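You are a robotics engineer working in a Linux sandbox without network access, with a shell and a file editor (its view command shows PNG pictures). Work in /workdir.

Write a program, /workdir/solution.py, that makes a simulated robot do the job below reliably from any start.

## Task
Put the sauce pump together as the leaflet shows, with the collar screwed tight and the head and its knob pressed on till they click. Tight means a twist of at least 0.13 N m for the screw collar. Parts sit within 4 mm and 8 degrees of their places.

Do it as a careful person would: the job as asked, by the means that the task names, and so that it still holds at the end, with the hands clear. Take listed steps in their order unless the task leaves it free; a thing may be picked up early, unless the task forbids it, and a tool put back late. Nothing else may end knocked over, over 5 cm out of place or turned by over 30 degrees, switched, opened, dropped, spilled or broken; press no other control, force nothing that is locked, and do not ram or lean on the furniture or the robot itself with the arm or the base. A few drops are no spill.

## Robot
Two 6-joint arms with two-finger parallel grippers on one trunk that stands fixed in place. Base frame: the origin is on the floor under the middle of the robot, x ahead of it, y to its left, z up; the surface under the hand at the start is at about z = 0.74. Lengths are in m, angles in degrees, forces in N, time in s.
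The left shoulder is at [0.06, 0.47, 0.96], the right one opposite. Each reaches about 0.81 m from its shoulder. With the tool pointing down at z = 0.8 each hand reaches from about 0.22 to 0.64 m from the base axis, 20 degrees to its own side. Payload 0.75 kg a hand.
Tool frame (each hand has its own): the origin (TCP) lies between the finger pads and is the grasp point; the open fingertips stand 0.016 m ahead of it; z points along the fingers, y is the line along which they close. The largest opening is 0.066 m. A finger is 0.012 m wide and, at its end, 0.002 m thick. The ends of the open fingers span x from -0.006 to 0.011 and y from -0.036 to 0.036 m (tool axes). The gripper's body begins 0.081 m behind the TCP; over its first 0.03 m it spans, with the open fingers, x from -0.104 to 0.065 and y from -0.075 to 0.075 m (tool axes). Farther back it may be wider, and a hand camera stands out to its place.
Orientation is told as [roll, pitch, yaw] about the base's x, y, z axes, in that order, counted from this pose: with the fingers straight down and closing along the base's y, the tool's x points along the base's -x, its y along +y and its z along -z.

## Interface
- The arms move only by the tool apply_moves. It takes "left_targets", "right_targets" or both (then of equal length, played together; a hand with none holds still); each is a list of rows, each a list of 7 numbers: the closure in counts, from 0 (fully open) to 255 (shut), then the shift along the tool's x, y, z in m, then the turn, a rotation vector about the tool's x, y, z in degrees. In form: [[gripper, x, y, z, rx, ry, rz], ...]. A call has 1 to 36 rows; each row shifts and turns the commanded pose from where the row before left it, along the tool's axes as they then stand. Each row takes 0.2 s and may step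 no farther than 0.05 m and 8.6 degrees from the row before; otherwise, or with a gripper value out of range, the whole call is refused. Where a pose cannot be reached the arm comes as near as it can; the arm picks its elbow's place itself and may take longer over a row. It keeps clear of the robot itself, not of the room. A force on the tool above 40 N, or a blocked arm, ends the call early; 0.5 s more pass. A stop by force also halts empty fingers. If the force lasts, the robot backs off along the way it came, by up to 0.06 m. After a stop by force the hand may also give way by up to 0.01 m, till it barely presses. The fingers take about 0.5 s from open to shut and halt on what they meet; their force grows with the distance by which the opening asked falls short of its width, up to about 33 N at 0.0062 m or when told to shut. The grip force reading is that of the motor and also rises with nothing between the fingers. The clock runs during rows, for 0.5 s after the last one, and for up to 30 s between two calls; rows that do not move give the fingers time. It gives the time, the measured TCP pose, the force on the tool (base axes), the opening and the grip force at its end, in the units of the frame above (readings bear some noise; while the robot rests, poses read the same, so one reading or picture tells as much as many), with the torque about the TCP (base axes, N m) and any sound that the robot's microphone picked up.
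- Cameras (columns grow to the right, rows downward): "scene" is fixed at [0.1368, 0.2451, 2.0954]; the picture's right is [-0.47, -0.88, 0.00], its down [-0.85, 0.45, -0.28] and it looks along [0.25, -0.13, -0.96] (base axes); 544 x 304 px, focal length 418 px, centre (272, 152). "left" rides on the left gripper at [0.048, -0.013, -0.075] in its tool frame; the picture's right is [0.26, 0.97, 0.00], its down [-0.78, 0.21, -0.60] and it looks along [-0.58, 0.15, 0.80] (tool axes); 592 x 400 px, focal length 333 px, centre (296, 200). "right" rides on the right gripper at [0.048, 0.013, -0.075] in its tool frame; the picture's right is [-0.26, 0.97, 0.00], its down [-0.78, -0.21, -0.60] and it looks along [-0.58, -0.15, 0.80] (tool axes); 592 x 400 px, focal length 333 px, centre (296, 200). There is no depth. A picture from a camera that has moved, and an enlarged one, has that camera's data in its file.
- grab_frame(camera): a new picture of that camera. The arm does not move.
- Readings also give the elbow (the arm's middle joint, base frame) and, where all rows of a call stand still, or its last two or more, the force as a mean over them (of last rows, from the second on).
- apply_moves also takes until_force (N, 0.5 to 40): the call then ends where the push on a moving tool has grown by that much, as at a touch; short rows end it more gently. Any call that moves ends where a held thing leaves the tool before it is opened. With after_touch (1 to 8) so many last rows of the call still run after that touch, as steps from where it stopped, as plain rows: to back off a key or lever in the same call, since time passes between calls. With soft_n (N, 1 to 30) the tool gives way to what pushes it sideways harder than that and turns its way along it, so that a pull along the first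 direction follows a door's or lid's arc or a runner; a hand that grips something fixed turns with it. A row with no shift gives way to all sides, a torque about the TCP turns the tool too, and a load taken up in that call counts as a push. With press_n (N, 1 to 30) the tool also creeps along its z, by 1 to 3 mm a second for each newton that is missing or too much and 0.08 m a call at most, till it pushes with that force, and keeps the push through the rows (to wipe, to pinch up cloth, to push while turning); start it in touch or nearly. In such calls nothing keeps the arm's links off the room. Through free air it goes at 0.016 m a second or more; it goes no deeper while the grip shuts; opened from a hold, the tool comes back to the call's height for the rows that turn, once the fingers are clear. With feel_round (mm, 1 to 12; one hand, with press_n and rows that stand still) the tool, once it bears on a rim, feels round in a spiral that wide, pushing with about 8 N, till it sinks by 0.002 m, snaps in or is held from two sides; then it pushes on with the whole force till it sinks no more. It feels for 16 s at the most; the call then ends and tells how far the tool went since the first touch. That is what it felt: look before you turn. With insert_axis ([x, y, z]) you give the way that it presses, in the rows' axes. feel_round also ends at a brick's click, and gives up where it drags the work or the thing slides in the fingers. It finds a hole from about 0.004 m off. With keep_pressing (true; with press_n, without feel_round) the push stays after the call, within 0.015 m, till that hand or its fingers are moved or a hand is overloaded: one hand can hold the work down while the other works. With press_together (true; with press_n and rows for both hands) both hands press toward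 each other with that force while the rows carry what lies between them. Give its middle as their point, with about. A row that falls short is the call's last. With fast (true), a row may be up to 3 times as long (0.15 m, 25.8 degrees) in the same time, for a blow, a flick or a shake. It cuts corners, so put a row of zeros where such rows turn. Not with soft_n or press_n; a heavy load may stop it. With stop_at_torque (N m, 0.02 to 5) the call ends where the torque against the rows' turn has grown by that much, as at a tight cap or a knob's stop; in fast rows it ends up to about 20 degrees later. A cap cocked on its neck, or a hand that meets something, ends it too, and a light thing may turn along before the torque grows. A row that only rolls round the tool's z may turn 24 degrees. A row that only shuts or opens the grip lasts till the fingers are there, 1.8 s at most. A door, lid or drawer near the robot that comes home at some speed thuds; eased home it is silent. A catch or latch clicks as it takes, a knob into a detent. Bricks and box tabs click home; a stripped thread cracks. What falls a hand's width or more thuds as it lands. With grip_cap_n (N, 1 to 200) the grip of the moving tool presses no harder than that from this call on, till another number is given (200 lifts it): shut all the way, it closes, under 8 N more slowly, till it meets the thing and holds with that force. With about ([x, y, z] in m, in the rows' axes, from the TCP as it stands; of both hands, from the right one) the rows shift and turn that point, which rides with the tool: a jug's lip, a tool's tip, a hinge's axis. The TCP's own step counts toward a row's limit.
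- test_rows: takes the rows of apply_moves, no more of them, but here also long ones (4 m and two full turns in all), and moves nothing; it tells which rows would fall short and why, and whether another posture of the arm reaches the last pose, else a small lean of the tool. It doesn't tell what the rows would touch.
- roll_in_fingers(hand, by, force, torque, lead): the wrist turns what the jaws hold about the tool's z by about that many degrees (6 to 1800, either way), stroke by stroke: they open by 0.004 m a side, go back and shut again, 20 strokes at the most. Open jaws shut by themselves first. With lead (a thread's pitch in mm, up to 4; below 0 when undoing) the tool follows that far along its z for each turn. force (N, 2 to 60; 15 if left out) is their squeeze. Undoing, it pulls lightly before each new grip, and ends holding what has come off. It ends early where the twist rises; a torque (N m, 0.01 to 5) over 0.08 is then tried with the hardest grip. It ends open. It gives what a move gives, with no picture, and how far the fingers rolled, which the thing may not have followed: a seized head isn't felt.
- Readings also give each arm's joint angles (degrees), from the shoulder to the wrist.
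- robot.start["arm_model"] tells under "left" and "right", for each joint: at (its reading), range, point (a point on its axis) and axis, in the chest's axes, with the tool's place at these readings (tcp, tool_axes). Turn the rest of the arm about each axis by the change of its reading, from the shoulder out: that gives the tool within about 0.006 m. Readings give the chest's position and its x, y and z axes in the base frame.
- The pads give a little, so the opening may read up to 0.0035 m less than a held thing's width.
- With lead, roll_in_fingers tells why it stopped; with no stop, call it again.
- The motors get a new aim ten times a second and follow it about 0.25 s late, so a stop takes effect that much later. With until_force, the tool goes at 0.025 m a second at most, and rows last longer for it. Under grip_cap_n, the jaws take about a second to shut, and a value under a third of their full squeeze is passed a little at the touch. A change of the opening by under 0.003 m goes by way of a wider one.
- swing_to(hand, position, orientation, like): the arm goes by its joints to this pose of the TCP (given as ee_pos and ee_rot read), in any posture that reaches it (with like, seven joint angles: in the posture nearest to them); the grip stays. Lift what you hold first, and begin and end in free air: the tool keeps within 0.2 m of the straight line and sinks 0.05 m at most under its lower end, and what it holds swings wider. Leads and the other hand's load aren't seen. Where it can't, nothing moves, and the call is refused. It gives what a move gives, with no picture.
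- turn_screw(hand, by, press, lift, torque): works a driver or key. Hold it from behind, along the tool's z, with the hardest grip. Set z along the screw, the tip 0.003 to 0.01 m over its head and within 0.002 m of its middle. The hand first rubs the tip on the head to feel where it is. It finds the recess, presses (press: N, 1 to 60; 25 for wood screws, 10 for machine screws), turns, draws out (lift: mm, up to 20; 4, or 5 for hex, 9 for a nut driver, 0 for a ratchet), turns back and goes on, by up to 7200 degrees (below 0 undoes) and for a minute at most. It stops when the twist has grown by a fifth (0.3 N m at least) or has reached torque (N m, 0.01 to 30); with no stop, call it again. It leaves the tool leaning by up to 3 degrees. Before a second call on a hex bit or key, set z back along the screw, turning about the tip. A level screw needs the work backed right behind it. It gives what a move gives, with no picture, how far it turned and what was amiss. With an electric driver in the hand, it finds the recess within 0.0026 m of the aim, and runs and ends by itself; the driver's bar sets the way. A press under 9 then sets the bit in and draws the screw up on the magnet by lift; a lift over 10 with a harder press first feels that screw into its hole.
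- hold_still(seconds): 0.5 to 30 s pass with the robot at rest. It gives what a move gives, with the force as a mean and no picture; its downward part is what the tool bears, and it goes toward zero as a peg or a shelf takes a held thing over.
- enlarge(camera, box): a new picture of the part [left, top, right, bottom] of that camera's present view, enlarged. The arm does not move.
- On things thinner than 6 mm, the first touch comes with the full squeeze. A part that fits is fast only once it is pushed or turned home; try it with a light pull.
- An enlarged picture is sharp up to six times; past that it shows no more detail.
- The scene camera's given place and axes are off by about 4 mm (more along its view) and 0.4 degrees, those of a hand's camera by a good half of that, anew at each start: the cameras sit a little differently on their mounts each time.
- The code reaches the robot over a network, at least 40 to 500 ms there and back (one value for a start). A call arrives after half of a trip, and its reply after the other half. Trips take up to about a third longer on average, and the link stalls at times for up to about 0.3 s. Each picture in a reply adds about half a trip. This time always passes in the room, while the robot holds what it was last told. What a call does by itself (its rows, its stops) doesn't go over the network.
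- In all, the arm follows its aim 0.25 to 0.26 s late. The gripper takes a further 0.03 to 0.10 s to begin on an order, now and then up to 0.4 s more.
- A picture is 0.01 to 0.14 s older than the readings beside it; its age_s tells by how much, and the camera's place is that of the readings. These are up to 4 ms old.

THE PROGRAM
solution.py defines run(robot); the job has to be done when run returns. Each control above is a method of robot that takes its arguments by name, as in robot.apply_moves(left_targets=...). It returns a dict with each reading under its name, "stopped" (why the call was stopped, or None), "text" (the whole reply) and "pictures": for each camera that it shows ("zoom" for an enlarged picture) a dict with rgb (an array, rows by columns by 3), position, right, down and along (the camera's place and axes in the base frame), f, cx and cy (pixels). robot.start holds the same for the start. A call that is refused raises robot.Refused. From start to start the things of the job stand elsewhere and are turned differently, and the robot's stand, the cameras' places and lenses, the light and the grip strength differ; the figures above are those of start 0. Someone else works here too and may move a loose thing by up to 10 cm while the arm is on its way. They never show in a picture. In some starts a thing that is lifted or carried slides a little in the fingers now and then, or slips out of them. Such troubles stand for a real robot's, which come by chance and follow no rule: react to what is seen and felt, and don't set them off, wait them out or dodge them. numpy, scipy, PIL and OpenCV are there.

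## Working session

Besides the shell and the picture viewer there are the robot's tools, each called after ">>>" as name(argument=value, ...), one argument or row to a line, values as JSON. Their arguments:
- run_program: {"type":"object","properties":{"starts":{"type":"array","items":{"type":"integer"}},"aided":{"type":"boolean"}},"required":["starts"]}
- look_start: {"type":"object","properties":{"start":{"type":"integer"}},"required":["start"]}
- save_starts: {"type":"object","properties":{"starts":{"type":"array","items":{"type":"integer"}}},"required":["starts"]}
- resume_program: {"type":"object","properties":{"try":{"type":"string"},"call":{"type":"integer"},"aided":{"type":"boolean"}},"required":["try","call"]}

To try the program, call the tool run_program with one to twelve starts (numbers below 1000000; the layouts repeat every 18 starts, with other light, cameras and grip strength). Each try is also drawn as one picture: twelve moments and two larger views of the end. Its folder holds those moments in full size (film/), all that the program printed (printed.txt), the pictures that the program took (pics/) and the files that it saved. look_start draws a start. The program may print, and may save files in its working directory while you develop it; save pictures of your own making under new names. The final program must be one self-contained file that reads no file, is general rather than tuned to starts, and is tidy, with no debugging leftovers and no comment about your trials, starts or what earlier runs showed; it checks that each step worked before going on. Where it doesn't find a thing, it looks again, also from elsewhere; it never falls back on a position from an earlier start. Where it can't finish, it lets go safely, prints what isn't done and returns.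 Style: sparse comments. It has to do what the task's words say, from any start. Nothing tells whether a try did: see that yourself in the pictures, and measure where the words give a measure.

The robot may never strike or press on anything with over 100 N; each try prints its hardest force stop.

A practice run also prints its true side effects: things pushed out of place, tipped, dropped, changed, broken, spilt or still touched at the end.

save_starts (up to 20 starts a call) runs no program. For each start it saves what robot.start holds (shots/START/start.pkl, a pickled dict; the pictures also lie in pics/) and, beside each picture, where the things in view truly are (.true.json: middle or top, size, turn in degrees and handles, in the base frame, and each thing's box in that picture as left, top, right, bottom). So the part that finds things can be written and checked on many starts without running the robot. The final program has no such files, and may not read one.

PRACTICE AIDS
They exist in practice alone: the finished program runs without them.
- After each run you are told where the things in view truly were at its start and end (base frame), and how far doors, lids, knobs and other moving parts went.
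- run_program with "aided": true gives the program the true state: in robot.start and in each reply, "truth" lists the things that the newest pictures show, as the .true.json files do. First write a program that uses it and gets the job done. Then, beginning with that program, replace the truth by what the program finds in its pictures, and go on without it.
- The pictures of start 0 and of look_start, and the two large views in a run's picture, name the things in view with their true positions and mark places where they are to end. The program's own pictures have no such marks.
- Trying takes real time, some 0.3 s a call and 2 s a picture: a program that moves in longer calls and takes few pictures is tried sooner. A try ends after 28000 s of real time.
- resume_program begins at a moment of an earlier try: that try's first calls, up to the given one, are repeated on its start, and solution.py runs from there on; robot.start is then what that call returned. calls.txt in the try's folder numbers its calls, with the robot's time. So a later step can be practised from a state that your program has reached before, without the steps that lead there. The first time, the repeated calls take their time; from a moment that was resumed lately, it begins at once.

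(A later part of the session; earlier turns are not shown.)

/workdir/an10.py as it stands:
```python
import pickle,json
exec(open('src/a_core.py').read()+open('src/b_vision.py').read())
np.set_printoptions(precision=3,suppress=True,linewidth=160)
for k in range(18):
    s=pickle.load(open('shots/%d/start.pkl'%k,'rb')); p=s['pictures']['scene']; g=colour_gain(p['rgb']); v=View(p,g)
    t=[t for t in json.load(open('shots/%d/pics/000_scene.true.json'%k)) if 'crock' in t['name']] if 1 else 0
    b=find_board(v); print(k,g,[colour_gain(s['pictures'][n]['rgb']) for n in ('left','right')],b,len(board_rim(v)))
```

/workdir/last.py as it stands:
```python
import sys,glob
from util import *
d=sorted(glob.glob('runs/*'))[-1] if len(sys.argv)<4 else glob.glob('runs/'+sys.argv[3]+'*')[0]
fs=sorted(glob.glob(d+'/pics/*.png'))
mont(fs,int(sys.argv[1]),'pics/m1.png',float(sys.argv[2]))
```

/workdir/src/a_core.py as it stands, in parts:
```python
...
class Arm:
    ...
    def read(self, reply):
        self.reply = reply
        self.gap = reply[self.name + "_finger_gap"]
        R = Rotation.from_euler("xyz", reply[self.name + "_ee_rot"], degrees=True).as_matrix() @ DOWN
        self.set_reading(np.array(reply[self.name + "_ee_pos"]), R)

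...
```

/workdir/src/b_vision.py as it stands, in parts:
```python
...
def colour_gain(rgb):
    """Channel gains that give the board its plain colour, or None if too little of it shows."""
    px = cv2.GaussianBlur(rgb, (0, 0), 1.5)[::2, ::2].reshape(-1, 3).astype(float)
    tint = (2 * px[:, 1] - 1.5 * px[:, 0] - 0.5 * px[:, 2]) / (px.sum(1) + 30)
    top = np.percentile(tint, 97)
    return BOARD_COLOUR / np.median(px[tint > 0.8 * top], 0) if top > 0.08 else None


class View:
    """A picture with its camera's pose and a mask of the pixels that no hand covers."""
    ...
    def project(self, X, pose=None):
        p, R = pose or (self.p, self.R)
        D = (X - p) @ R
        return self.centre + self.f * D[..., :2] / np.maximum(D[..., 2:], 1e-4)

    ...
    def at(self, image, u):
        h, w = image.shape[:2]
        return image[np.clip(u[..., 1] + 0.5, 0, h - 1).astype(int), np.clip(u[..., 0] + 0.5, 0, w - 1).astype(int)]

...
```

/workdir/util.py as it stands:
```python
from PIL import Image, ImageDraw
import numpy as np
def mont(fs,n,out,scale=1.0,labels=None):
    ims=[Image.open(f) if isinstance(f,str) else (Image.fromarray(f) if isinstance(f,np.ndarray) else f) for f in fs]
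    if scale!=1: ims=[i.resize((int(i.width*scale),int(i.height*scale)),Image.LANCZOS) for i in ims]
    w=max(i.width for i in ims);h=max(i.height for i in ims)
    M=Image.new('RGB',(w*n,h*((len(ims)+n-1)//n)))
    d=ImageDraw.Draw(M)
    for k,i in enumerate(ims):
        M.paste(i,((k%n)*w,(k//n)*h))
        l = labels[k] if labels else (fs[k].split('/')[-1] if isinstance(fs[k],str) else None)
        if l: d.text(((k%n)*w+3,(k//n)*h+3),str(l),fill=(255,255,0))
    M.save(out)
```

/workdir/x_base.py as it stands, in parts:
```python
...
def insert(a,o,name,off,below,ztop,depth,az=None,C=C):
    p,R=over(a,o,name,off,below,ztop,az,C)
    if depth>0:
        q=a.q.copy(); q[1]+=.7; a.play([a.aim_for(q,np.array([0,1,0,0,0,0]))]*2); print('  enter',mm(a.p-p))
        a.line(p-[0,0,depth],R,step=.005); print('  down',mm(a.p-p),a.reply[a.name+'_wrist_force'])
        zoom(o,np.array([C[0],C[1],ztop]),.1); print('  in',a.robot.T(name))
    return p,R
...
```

```bash
cd /workdir && sed -i 6d an10.py && python3 an10.py; cat layouts.txt | head -60; ls runs; cat an4.py
```

```text
0 [1.049 1.277 1.259] [array([1.104, 1.237, 1.159]), array([1.214, 1.277, 1.186])] None 0
1 [0.859 0.984 0.864] [array([0.85 , 0.952, 0.85 ]), array([0.924, 1.062, 0.953])] None 69
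2 [1.076 1.2   1.133] [array([1.049, 1.212, 1.159]), array([1.118, 1.25 , 1.159])] None 0
3 [1.214 1.379 1.378] [array([1.181, 1.25 , 1.186]), array([1.104, 1.333, 1.36 ])] None 5
4 [0.966 1.121 1.074] [array([1.164, 1.364, 1.308]), array([0.944, 1.101, 1.052])] None 43
5 [1.062 1.224 1.159] [array([1.104, 1.237, 1.2  ]), array([1.024, 1.154, 1.121])] None 10
6 [0.988 1.165 1.085] [array([1.197, 1.364, 1.275]), array([1.232, 1.395, 1.308])] None 74
7 [1.09  1.212 1.146] [array([1.076, 1.212, 1.146]), array([1.09 , 1.2  , 1.146])] None 32
8 [1.09  1.25  1.109] [array([1.133, 1.277, 1.133]), array([1.197, 1.277, 1.121])] None 0
9 [1.149 1.333 1.308] [array([1.214, 1.412, 1.397]), None] None 0
10 [0.955 1.071 0.99 ] [array([1.012, 1.101, 1.01 ]), None] [  0.7    -0.528 -15.422] 66
11 [1.076 1.333 1.291] [array([1.076, 1.304, 1.291]), array([1.181, 1.395, 1.397])] None 137
12 [1.09  1.121 1.041] [array([1.062, 1.212, 1.146]), array([1.049, 1.132, 1.062])] None 0
13 [1.197 1.446 1.397] [array([1.232, 1.348, 1.229]), array([1.328, 1.446, 1.378])] None 20
14 [0.904 1.062 1.041] [array([0.988, 1.154, 1.121]), array([1.024, 1.165, 1.133])] None 131
15 [1.214 1.379 1.342] [array([1.164, 1.304, 1.275]), array([1.062, 1.154, 1.121])] None 14
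16 [1.133 1.25  1.097] [array([1.214, 1.304, 1.133]), array([1.328, 1.429, 1.275])] None 0
17 [1.149 1.277 1.146] [array([1.164, 1.277, 1.214]), array([1.133, 1.304, 1.291])] None 0
0 [0.3507, 0.2276, 1.0445] [0.3345, -0.1154, 1.0278] [0.0002, -0.0001, 0.9599] [0.137 0.245 2.095] 417.6 333.2
     pump barrel [0.628, -0.06, 0.806] [0.045, 0.045, 0.112] 132.0 0 [0.75, 0.862]
     valve ball [0.549, 0.345, 0.758] [0.016, 0.016, 0.016] -34.0 0 [0.75, 0.766]
     pump spring [0.343, 0.125, 0.77] [0.023, 0.022, 0.06] -33.0 0 [0.74, 0.8]
     pump plunger [0.535, 0.25, 0.8] [0.024, 0.024, 0.1] -90.0 0 [0.75, 0.85]
     screw collar [0.525, 0.169, 0.771] [0.058, 0.058, 0.042] -20.0 0 [0.75, 0.791]
     pump head [0.507, -0.213, 0.768] [0.03, 0.096, 0.036] -5.0 0 [0.75, 0.786]
     push knob [0.353, 0.001, 0.75] [0.04, 0.04, 0.02] 101.0 0 [0.74, 0.761]
     sauce crock [0.505, 0.01, 0.804] [0.12, 0.12, 0.108] -90.0 0 [0.75, 0.858]
     green prep board [0.535, 0.01, 0.749] [0.76, 0.32, 0.018] -90.0 0 [0.74, 0.758]
     brown drumette [0.47, -0.438, 0.758] [0.082, 0.036, 0.028] -176.0 0 [0.744, 0.772]
1 [0.3324, 0.2547, 1.0343] [0.2814, -0.0697, 1.0563] [0.0001, -0.0001, 0.9598] [0.249 0.386 1.771] 417.6 333.2
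     pump barrel [0.64, 0.273, 0.806] [0.045, 0.045, 0.112] 2.0 0 [0.75, 0.862]
     valve ball [0.406, 0.333, 0.758] [0.016, 0.016, 0.016] 142.0 0 [0.75, 0.766]
     pump spring [0.478, 0.248, 0.78] [0.023, 0.022, 0.06] 99.0 0 [0.75, 0.81]
     pump plunger [0.535, 0.35, 0.8] [0.024, 0.024, 0.1] -90.0 0 [0.75, 0.85]
     screw collar [0.398, -0.173, 0.771] [0.058, 0.058, 0.042] -141.0 0 [0.75, 0.791]
     pump head [0.541, -0.19, 0.768] [0.03, 0.096, 0.036] -19.0 0 [0.75, 0.786]
     push knob [0.586, -0.058, 0.76] [0.04, 0.04, 0.02] -31.0 0 [0.75, 0.77]
     sauce crock [0.505, 0.11, 0.804] [0.12, 0.12, 0.108] -90.0 0 [0.75, 0.858]
     green prep board [0.535, 0.11, 0.749] [0.76, 0.32, 0.018] -90.0 0 [0.74, 0.758]
2 [0.315, 0.162, 1.0604] [0.349, -0.0612, 1.0174] [-0.0, -0.0, 0.9601] [ 0.07  -0.034  1.752] 351.8 333.2
     pump barrel [0.305, 0.197, 0.759] [0.045, 0.045, 0.112] -87.0 86 [0.723, 0.795]
     valve ball [0.609, 0.26, 0.758] [0.016, 0.016, 0.016] 96.0 0 [0.75, 0.766]
     pump spring [0.56, 0.13, 0.78] [0.023, 0.022, 0.06] -56.0 0 [0.75, 0.81]
     pump plunger [0.535, 0.25, 0.8] [0.024, 0.024, 0.1] -90.0 0 [0.75, 0.85]
     screw collar [0.336, 0.071, 0.761] [0.058, 0.058, 0.042] -162.0 0 [0.74, 0.781]
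     pump head [0.497, -0.333, 0.768] [0.03, 0.096, 0.036] -53.0 0 [0.75, 0.786]
     push knob [0.391, -0.075, 0.76] [0.04, 0.04, 0.02] -163.0 0 [0.75, 0.77]
     sauce crock [0.505, 0.01, 0.804] [0.12, 0.12, 0.108] -90.0 0 [0.75, 0.858]
     green prep board [0.535, 0.01, 0.749] [0.76, 0.32, 0.018] -90.0 0 [0.74, 0.758]
3 [0.331, 0.1267, 1.0495] [0.3363, -0.1116, 1.0468] [0.0, 0.0002, 0.9599] [ 0.364 -0.213  1.754] 285.4 333.2
     pump barrel [0.62, 0.329, 0.806] [0.045, 0.045, 0.112] -96.0 0 [0.75, 0.862]
     valve ball [0.521, 0.215, 0.758] [0.016, 0.016, 0.016] -108.0 0 [0.75, 0.766]
     pump spring [0.387, 0.225, 0.77] [0.023, 0.022, 0.06] 2.0 0 [0.74, 0.8]
     pump plunger [0.585, 0.25, 0.8] [0.024, 0.024, 0.1] -90.0 0 [0.75, 0.85]
     screw collar [0.439, -0.182, 0.771] [0.058, 0.058, 0.042] -86.0 0 [0.75, 0.791]
     pump head [0.693, -0.06, 0.768] [0.03, 0.096, 0.036] 148.0 0 [0.75, 0.786]
     push knob [0.51, -0.242, 0.76] [0.04, 0.04, 0.02] -90.0 0 [0.75, 0.77]
     sauce crock [0.555, 0.01, 0.804] [0.12, 0.12, 0.108] -90.0 0 [0.75, 0.858]
     green prep board [0.585, 0.01, 0.749] [0.76, 0.32, 0.018] -90.0 0 [0.74, 0.758]
4 [0.3027, 0.1849, 1.1076] [0.3453, -0.0772, 0.9942] [0.0001, -0.0001, 0.9601] [-0.036  0.147  2.06 ] 417.6 333.2
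     pump barrel [0.515, 0.283, 0.806] [0.045, 0.045, 0.112] 50.0 0 [0.75, 0.862]
     valve ball [0.42, 0.13, 0.758] [0.016, 0.016, 0.016] 9.0 0 [0.75, 0.766]
     pump spring [0.335, 0.234, 0.77] [0.023, 0.022, 0.06] -115.0 0 [0.74, 0.8]
     pump plunger [0.535, 0.35, 0.8] [0.024, 0.024, 0.1] -90.0 0 [0.75, 0.85]
     screw collar [0.415, -0.011, 0.771] [0.058, 0.058, 0.042] 47.0 0 [0.75, 0.791]
     pump head [0.341, -0.103, 0.758] [0.03, 0.096, 0.036] -7.0 0 [0.74, 0.776]
     push knob [0.409, -0.149, 0.76] [0.04, 0.04, 0.02] 142.0 0 [0.75, 0.77]
     sauce crock [0.505, 0.11, 0.804] [0.12, 0.12, 0.108] -90.0 0 [0.75, 0.858]
     green prep board [0.535, 0.11, 0.749] [0.76, 0.32, 0.018] -90.0 0 [0.74, 0.758]
     brown drumette [0.47, -0.338, 0.758] [0.082, 0.036, 0.028] -176.0 0 [0.744, 0.772]
     yellow drumette [0.47, -0.399, 0.759] [0.082, 0.037, 0.029] -2.0 0 [0.744, 0.773]
     oblong dish [0.47, -0.4, 0.746] [0.125, 0.2, 0.012] -180.0 0 [0.74, 0.752]
5 [0.2619, 0.1266, 1.075] [0.3728, -0.1893, 1.0183] [-0.0001, 0.0, 0.96] [0.274 0.245 1.766] 331.7 333.2
     pump barrel [0.411, 0.307, 0.806] [0.045, 0.045, 0.112] 78.0 0 [0.75, 0.862]
     valve ball [0.376, 0.215, 0.758] [0.016, 0.016, 0.016] 99.0 0 [0.75, 0.766]
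     pump spring [0.466, -0.105, 0.78] [0.023, 0.022, 0.06] 87.0 0 [0.75, 0.81]
     pump plunger [0.535, 0.25, 0.8] [0.024, 0.024, 0.1] -90.0 0 [0.75, 0.85]
     screw collar [0.378, 0.007, 0.771] [0.058, 0.058, 0.042] 119.0 0 [0.75, 0.791]
002_start0
003_start0
004_start0
005_start0
006_start0
007_start0
008_start0
009_start0
010_start0
011_start0
012_start0
013_start0
014_start0
015_start0
016_start0
017_start0
018_start0
019_start0
020_start0
021_start0
022_start0
023_start0
024_start0
exec(open('an3.py').read().split('for h in SIDE')[0])
for h in SIDE:
    W=[d for d in V if d['h']==h and d['q'][1]<.42]
    for d in W:
        r=d['read']; d['tp']=np.array(r[h+'_ee_pos']); d['tR']=from_rpy(r[h+'_ee_rot']); d['q']=joints(r,h); d['g']=grav(h,d['q'])
    print('cam in tool',np.mean([d['tR'].T@(d['p0']-d['tp']) for d in W],0)*1000,np.std([d['tR'].T@(d['p0']-d['tp']) for d in W],0)*1000)
    print(np.round(np.mean([d['tR'].T@d['R0'] for d in W],0),4).tolist())
    def res(x,mode):
        o=[]
        for d in W:
            dq=x[:6]+mode[0]*x[6:12]*d['g']
            p0,Ra=fk(h,d['q']); p1,Rb=fk(h,d['q']+dq)
            D=Rb@Ra.T
            p=(p1 if mode[3]==0 else p0+(p1-p0)*x[21])+D@(d['p0']-p0)+mode[2]*Rb@x[12:15]*.001+mode[1]*x[18:21]*.001; R=Rb@rotv(np.radians(x[15:18]))@Rb.T@D@d['R0']
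            o.append(np.r_[(d['p']-p)*1000,Rot.from_matrix(d['R']@R.T).as_rotvec(degrees=True)*5])
        return np.r_[np.ravel(o),x[:12]*.05,x[12:15]*.1,x[15:18]*3,x[18:]*.05]
    for mode in ((0,1,0,0),(0,1,1,0),(1,1,1,0),(0,0,1,1),(1,1,1,1)):
        r=least_squares(res,np.zeros(24),args=(mode,),loss='soft_l1')
        e=r.fun[:len(W)*6].reshape(-1,6)/[1,1,1,5,5,5]
        print(h,mode,'off',r.x[:6],'sag',r.x[6:12],'cam',r.x[12:18],'base',r.x[18:22],'\n   rms',e.std(0),'med',np.median(abs(e),0))
    print(np.array([d['tR'].T@(d['p']-d['R']@d['R0'].T@(d['p0']-d['tp'])-d['tp']) for d in W]).T*1000)
```

View /workdir/start0/pics/000_scene.png

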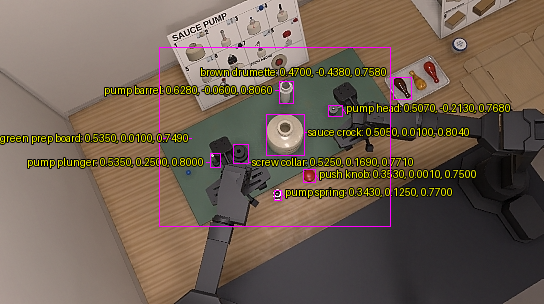

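```bash
cd /workdir && cat > an10.py <<'E'
import pickle,json
exec(open('src/a_core.py').read()+open('src/b_vision.py').read())
np.set_printoptions(precision=3,suppress=True,linewidth=160)
from util import mont
ims=[]
for k in range(18):
    s=pickle.load(open('shots/%d/start.pkl'%k,'rb')); p=s['pictures']['scene']; g=colour_gain(p['rgb']); v=View(p,g)
    u=v.project(np.array([[.32,y,.74] for y in (-.3,-.2,.3,.45)]))
    print(k,v.at(v.rgb,u).round().tolist())
    ims.append(np.clip(v.rgb,0,255).astype(np.uint8))
mont(ims,4,'pics/m1.png',.8)
E
python3 an10.py
```

```text
0 [[144.0, 138.0, 104.0], [110.0, 100.0, 67.0], [100.0, 116.0, 118.0], [158.0, 150.0, 114.0]]
1 [[59.0, 65.0, 61.0], [135.0, 132.0, 99.0], [124.0, 119.0, 87.0], [153.0, 152.0, 116.0]]
2 [[152.0, 144.0, 107.0], [142.0, 132.0, 94.0], [171.0, 163.0, 123.0], [160.0, 151.0, 113.0]]
3 [[154.0, 149.0, 114.0], [123.0, 117.0, 82.0], [35.0, 40.0, 40.0], [22.0, 24.0, 22.0]]
4 [[142.0, 138.0, 101.0], [112.0, 105.0, 73.0], [158.0, 155.0, 120.0], [66.0, 77.0, 78.0]]
5 [[115.0, 106.0, 73.0], [134.0, 126.0, 89.0], [176.0, 175.0, 136.0], [161.0, 155.0, 118.0]]
6 [[93.0, 108.0, 108.0], [119.0, 113.0, 81.0], [91.0, 105.0, 106.0], [145.0, 140.0, 103.0]]
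7 [[48.0, 56.0, 55.0], [83.0, 87.0, 76.0], [162.0, 158.0, 120.0], [155.0, 150.0, 116.0]]
8 [[40.0, 46.0, 47.0], [58.0, 65.0, 65.0], [74.0, 87.0, 88.0], [152.0, 145.0, 107.0]]
9 [[146.0, 139.0, 105.0], [165.0, 159.0, 124.0], [148.0, 137.0, 97.0], [144.0, 134.0, 94.0]]
10 [[150.0, 149.0, 116.0], [154.0, 154.0, 121.0], [134.0, 128.0, 91.0], [149.0, 143.0, 104.0]]
11 [[155.0, 152.0, 115.0], [144.0, 140.0, 104.0], [156.0, 152.0, 111.0], [148.0, 142.0, 102.0]]
12 [[76.0, 87.0, 87.0], [109.0, 100.0, 71.0], [165.0, 158.0, 118.0], [154.0, 145.0, 107.0]]
13 [[56.0, 62.0, 64.0], [148.0, 141.0, 105.0], [176.0, 168.0, 127.0], [146.0, 138.0, 98.0]]
14 [[48.0, 58.0, 58.0], [130.0, 126.0, 92.0], [160.0, 158.0, 120.0], [143.0, 140.0, 102.0]]
15 [[116.0, 104.0, 68.0], [133.0, 124.0, 87.0], [180.0, 173.0, 132.0], [152.0, 142.0, 102.0]]
16 [[151.0, 141.0, 102.0], [40.0, 47.0, 50.0], [83.0, 96.0, 98.0], [172.0, 163.0, 121.0]]
17 [[149.0, 141.0, 103.0], [80.0, 92.0, 95.0], [155.0, 146.0, 107.0], [89.0, 84.0, 64.0]]
```

View /workdir/pics/m1.png

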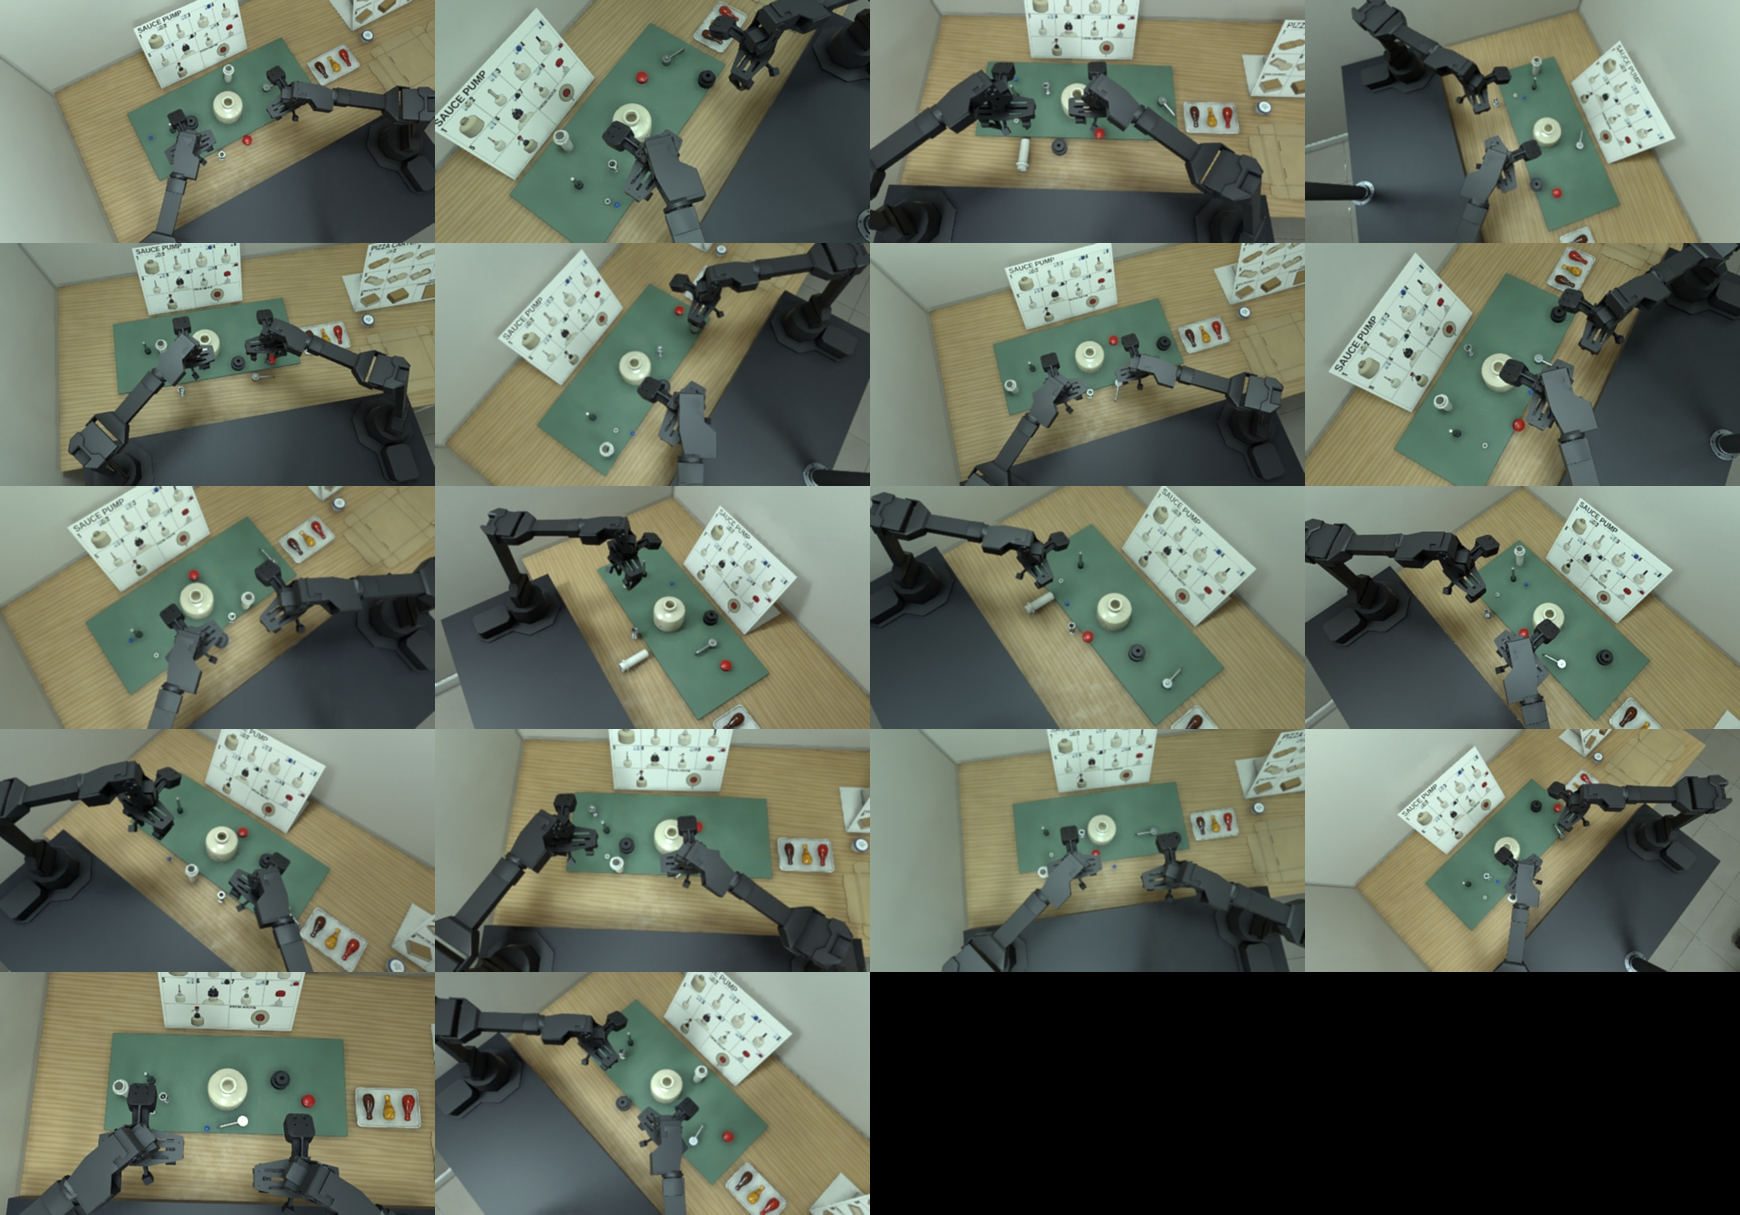

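```bash
cd /workdir && grep -E '^[0-9]' layouts.txt | cut -c1-150; cat > /tmp/a.py <<'E'
import pickle
exec(open('src/a_core.py').read()+open('src/b_vision.py').read())
np.set_printoptions(precision=3,suppress=True,linewidth=160)
for k in range(18):
    s=pickle.load(open('shots/%d/start.pkl'%k,'rb')); p=s['pictures']['scene']; g=colour_gain(p['rgb']); v=View(p,g)
    px=v.rgb.reshape(-1,3); b=px.sum(1); w=np.median(px[b>np.percentile(b,98.5)],0)
    print(k,w/w[1],np.round(s['left_joint angles']),np.round(s['right_joint angles']))
E
python3 /tmp/a.py
```

```text
0 [0.3507, 0.2276, 1.0445] [0.3345, -0.1154, 1.0278] [0.0002, -0.0001, 0.9599] [0.137 0.245 2.095] 417.6 333.2
1 [0.3324, 0.2547, 1.0343] [0.2814, -0.0697, 1.0563] [0.0001, -0.0001, 0.9598] [0.249 0.386 1.771] 417.6 333.2
2 [0.315, 0.162, 1.0604] [0.349, -0.0612, 1.0174] [-0.0, -0.0, 0.9601] [ 0.07  -0.034  1.752] 351.8 333.2
3 [0.331, 0.1267, 1.0495] [0.3363, -0.1116, 1.0468] [0.0, 0.0002, 0.9599] [ 0.364 -0.213  1.754] 285.4 333.2
4 [0.3027, 0.1849, 1.1076] [0.3453, -0.0772, 0.9942] [0.0001, -0.0001, 0.9601] [-0.036  0.147  2.06 ] 417.6 333.2
5 [0.2619, 0.1266, 1.075] [0.3728, -0.1893, 1.0183] [-0.0001, 0.0, 0.96] [0.274 0.245 1.766] 331.7 333.2
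6 [0.3144, 0.1637, 1.0927] [0.3357, -0.1103, 0.9949] [0.0001, 0.0001, 0.96] [0.112 0.14  2.112] 417.6 333.2
7 [0.3088, 0.1735, 1.0562] [0.2866, -0.0415, 1.0419] [-0.0001, -0.0001, 0.96] [0.305 0.323 1.759] 371.3 333.2
8 [0.3362, 0.1113, 0.9955] [0.2666, -0.1137, 1.0674] [-0.0001, -0.0001, 0.96] [0.239 0.12  1.765] 350.2 333.2
9 [0.348, 0.2321, 1.0909] [0.3788, -0.6466, 1.0616] [0.0001, 0.0, 0.9599] [ 0.092 -0.34   1.89 ] 417.6 333.2
10 [0.3746, 0.1856, 0.9957] [0.3393, -0.7024, 1.0266] [0.0001, -0.0, 0.96] [ 0.201 -0.3    1.883] 417.6 333.2
11 [0.3106, 0.1714, 1.1122] [0.2794, -0.0783, 1.0477] [-0.0001, -0.0001, 0.9601] [ 0.21  -0.166  1.748] 323.8 333.2
12 [0.3023, 0.1845, 1.1208] [0.3329, -0.1204, 0.9961] [-0.0, -0.0002, 0.9601] [ 0.118 -0.167  1.764] 355.8 333.2
13 [0.3844, 0.2798, 1.021] [0.3523, -0.0291, 0.9939] [-0.0002, -0.0001, 0.9601] [0.205 0.071 1.766] 351.4 333.2
14 [0.3284, 0.1346, 1.0453] [0.2651, -0.1174, 1.0714] [0.0, 0.0001, 0.96] [0.265 0.105 1.806] 300.8 333.2
15 [0.3473, 0.067, 0.9943] [0.3649, -0.204, 1.0419] [-0.0001, -0.0001, 0.9601] [0.301 0.129 1.788] 269.1 333.2
16 [0.3097, 0.1725, 1.0824] [0.2704, -0.1041, 1.0778] [-0.0, -0.0001, 0.9601] [0.306 0.041 1.757] 406.1 333.2
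17 [0.3745, 0.1857, 0.9954] [0.3354, -0.1136, 0.9944] [0.0, 0.0001, 0.96] [ 0.279 -0.152  1.792] 338.9 333.2
0 [0.889 1.    0.949] [40.  4.  0. 88.  0. 89. 40.] [52. 18.  0. 72.  0. 91. 52.]
1 [0.869 1.    0.928] [38. -2.  0. 97. -0. 85. 38.] [61. 21.  0. 62.  0. 98. 61.]
2 [0.897 1.    0.954] [50.  8.  0. 79.  0. 93. 50.] [55. 31.  0. 54.  0. 96. 55.]
3 [0.887 1.    0.943] [52. 16.  0. 70.  0. 94. 52.] [52. 20.  0. 66.  0. 95. 52.]
4 [0.875 1.    0.943] [ 50.   4.   0.  76.   0. 101.  50.] [54. 27.  0. 65.  0. 90. 54.]
5 [0.885 1.    0.946] [60.  8.  0. 77.  0. 96. 60.] [42. 13.  0. 82.  0. 87. 42.]
6 [0.879 1.    0.936] [50.  9.  0. 73.  0. 99. 50.] [52. 20.  0. 76.  0. 86. 52.]
7 [0.883 1.    0.942] [50.  6.  0. 84.  0. 91. 50.] [62. 27.  0. 55.  0. 99. 62.]
8 [0.893 1.    0.93 ] [52. 20.  0. 76.  0. 85. 52.] [60. 11.  0. 74.  0. 95. 60.]
9 [0.895 1.    0.959] [40.  4.  0. 80.  0. 97. 40.] [-29.   2.   0.  87.  -0.  93. -29.]
10 [0.878 1.    0.928] [42. 14.  0. 84.  0. 83. 42.] [-40.   2.   0.  94.   0.  86. -40.]
11 [0.875 1.    0.943] [ 50.   8.   0.  70.   0. 102.  50.] [61. 19.  0. 67.  0. 95. 61.]
12 [0.904 1.    0.945] [ 50.   5.   0.  72.   0. 103.  50.] [52. 18.  0. 79. -0. 84. 52.]
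13 [0.883 1.    0.947] [30.  4.  0. 93.  0. 84. 30.] [56. 39.  0. 44.  0. 98. 56.]
14 [0.866 1.    0.936] [51. 14.  0. 74.  0. 93. 51.] [60. 10.  0. 75.  0. 96. 60.]
15 [0.895 1.    0.949] [54. 29.  0. 61.  0. 91. 54.] [41.  9.  0. 82.  0. 90. 41.]
16 [0.899 1.    0.923] [50.  6.  0. 78.  0. 96. 50.] [60. 13.  0. 69.  0. 98. 60.]
17 [0.894 1.    0.952] [42. 14.  0. 84.  0. 83. 42.] [52. 19.  0. 76. -0. 85. 52.]
```

```bash
cd /workdir && sed -i 's/BOARD_COLOUR = .*/BOARD_COLOUR = np.array([96.0, 120.0, 108.0])/' src/b_vision.py && python3 last.py 6 0.5 010 && ls runs/010_start0/pics | grep png | tr '\n' ' '
```

```text
000_left.png 000_right.png 000_scene.png 006_right.png 012_right.png 020_right.png 021_zoom.png 025_zoom.png 028_zoom.png 034_left.png 045_left.png 054_left.png 055_zoom.png 059_zoom.png 063_left.png 072_left.png 082_left.png 083_zoom.png 086_zoom.png 090_zoom.png 094_left.png 101_left.png 108_left.png 109_zoom.png 113_zoom.png 116_zoom.png 
```

View /workdir/pics/m1.png

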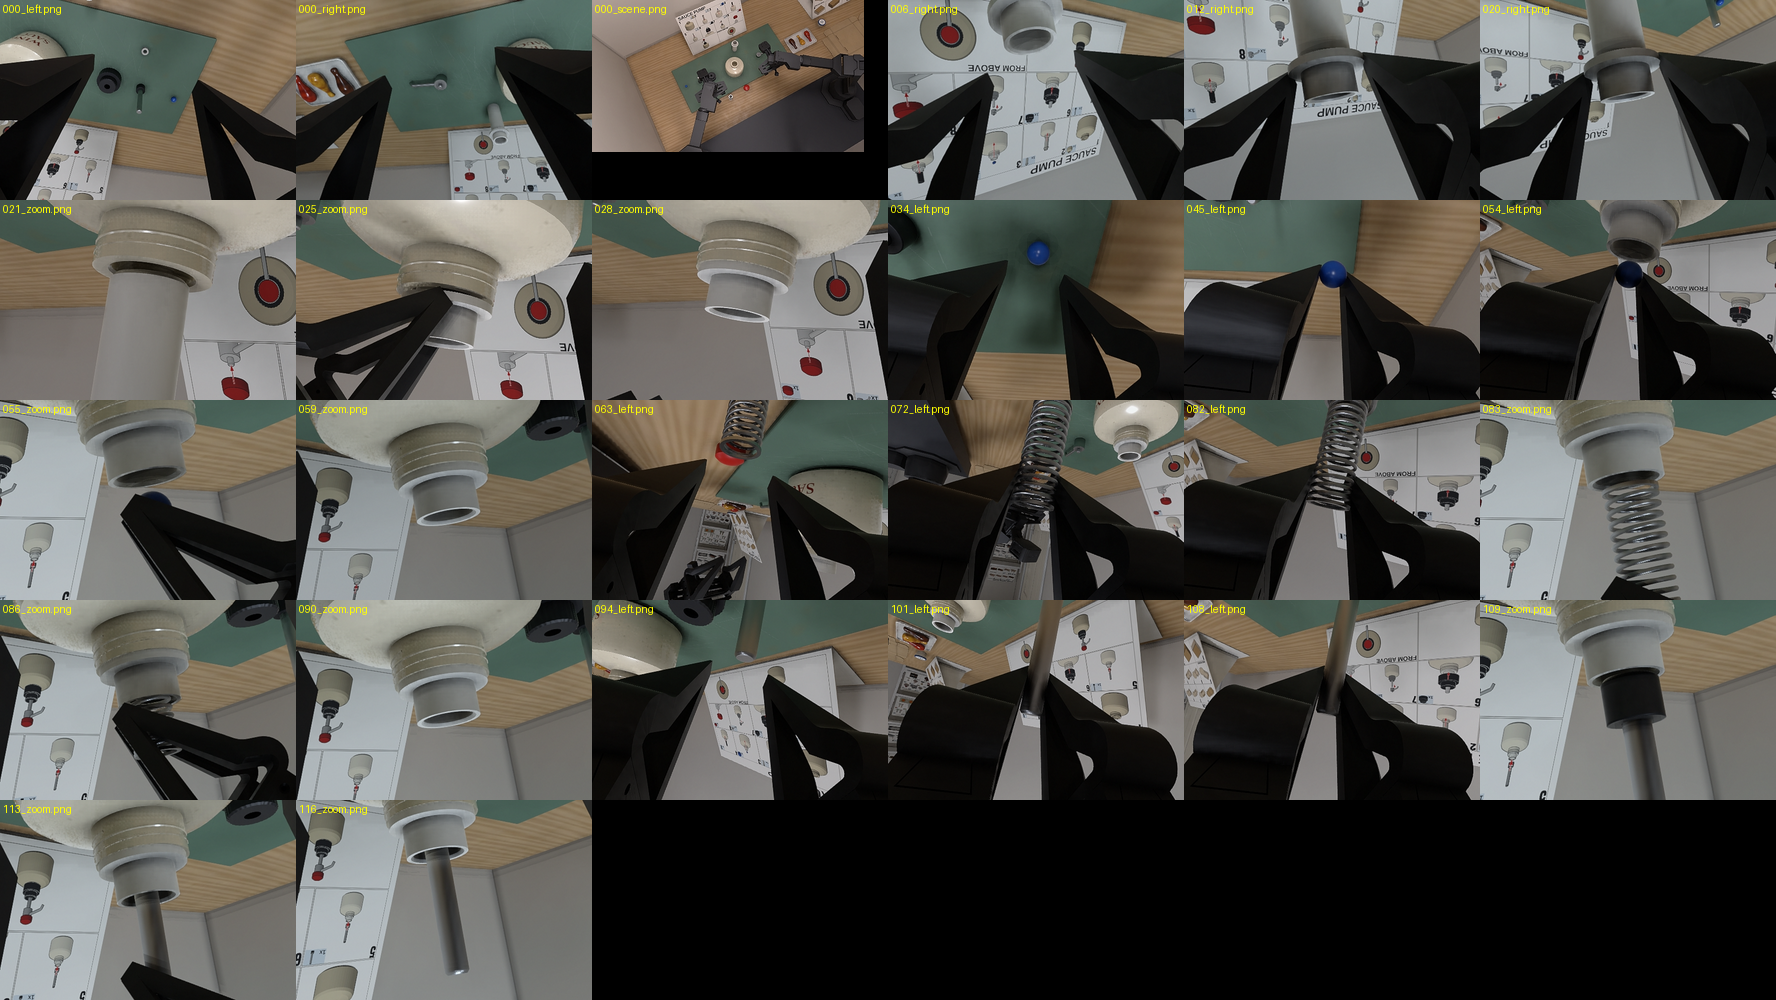

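```bash
cd /workdir && cat > /tmp/m.py <<'E'
import sys
sys.path.insert(0,'/workdir')
from util import *
import glob
fs=[]
for a in sys.argv[3:]:
    r,n=a.split(':'); fs.append(glob.glob('runs/%s*/pics/%s*.png'%(r,n))[0])
ims=[(255*(np.array(Image.open(f).convert('RGB'))/255.)**.7).astype(np.uint8) for f in fs]
mont(ims,int(sys.argv[1]),'pics/m1.png',float(sys.argv[2]),labels=sys.argv[3:])
E
cp /tmp/m.py sel.py; python3 sel.py 3 1 010:006 010:012 010:021 010:028 010:109 010:116 010:083 010:063 010:094; for r in 012 017 021 022 023 024; do echo $r $(ls runs/${r}*/pics | grep png | sed 's/.png//'| tr '\n' ' '); done
```

```text
012 118_zoom 124_zoom 128_zoom 133_zoom 139_zoom 144_zoom 148_zoom 154_zoom 159_zoom 164_zoom
017 118_zoom 121_scene 124_left 131_left 136_left 137_zoom 139_zoom 141_zoom 144_zoom 146_zoom 148_zoom 150_zoom
021 152_zoom 155_right 181_left 205_left 212_left
022 219_scene 222_right 227_right 236_right 237_zoom 239_zoom 241_zoom 243_zoom 246_zoom 248_zoom 250_zoom 252_zoom
023 254_zoom 260_scene 263_left 268_left 269_scene 275_left 276_zoom 278_zoom 280_zoom 282_zoom 285_zoom 291_zoom 293_zoom 295_zoom 297_zoom 299_zoom 301_zoom 303_zoom 305_zoom 307_zoom
024 000_left 000_right 000_scene 008_left 010_right 014_left 015_right 019_left 020_right 024_left 025_right 029_left 030_right
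```

View /workdir/pics/m1.png

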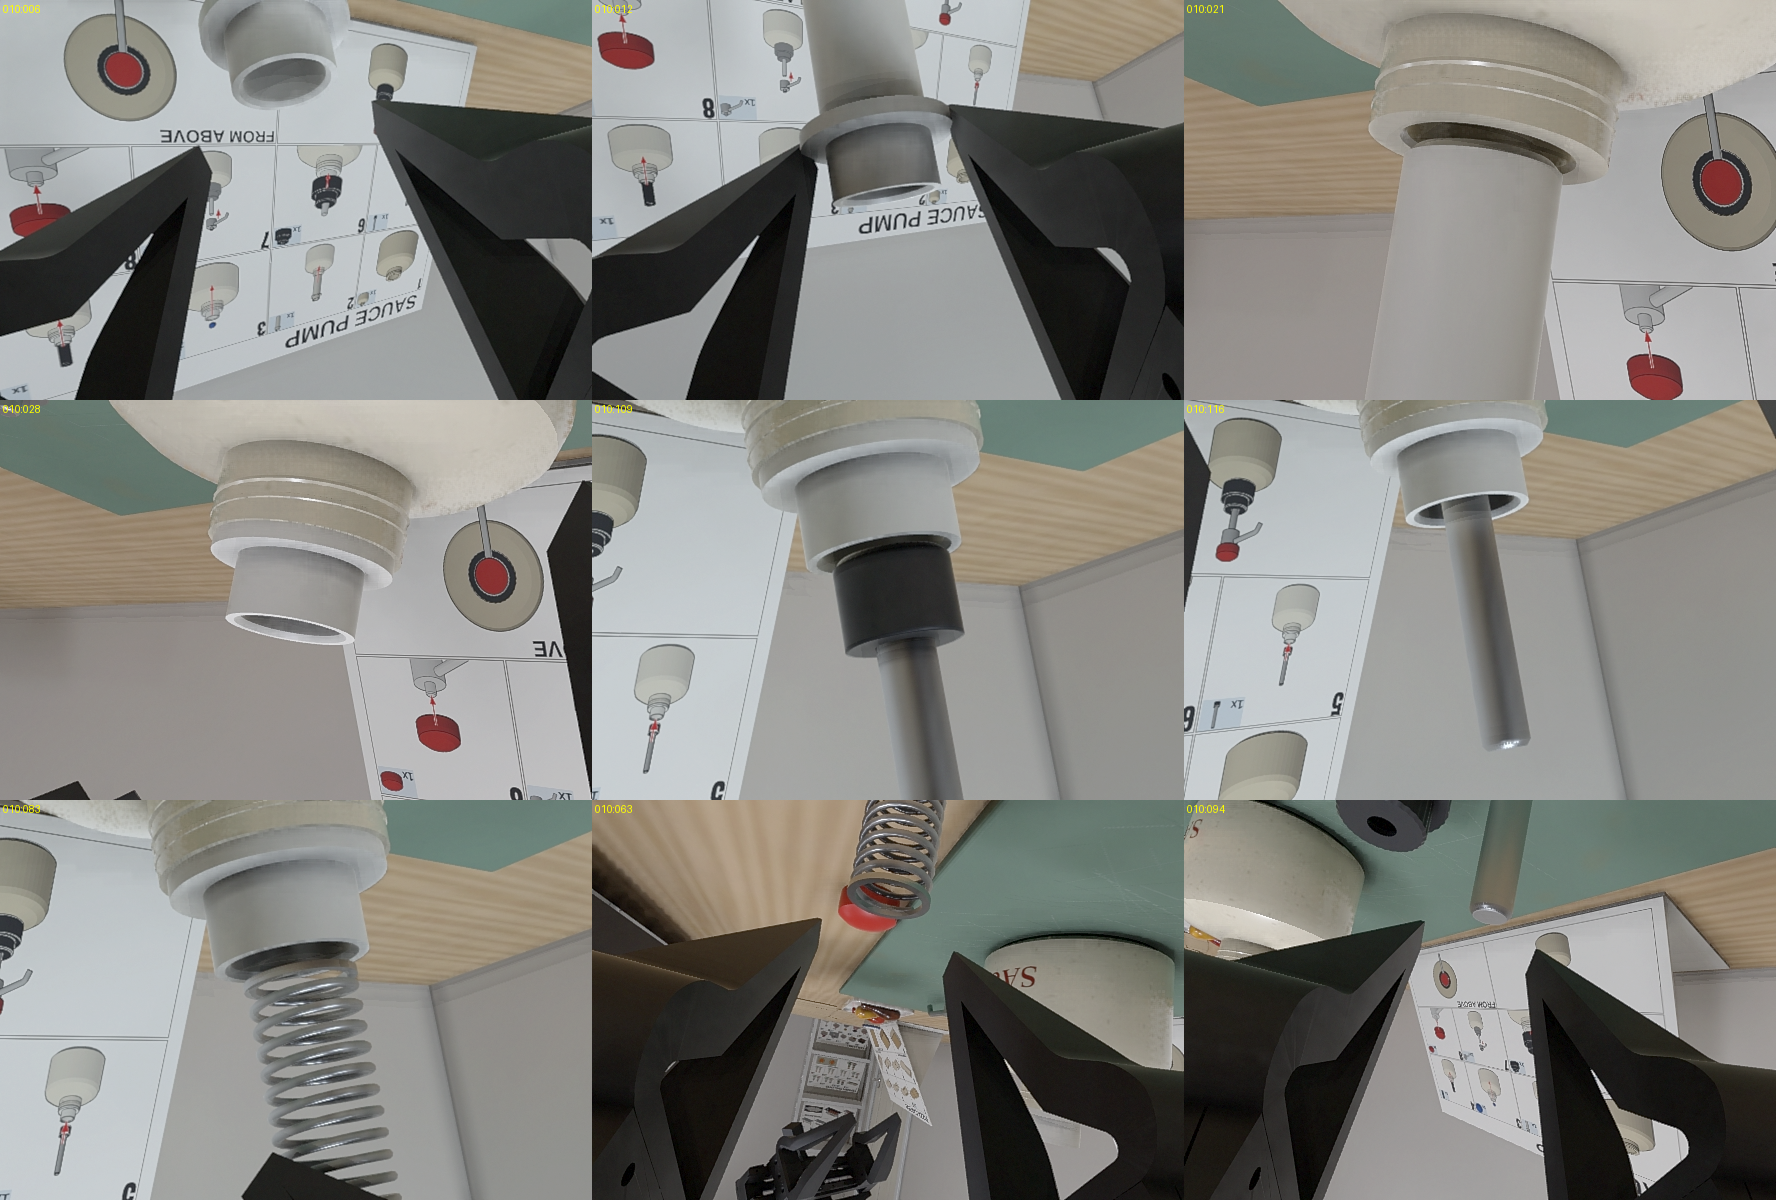

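```bash
cd /workdir && python3 sel.py 3 1 012:118 012:124 012:133 012:139 012:148 012:154 022:237 022:252 023:276
```

```text
(no output)
```

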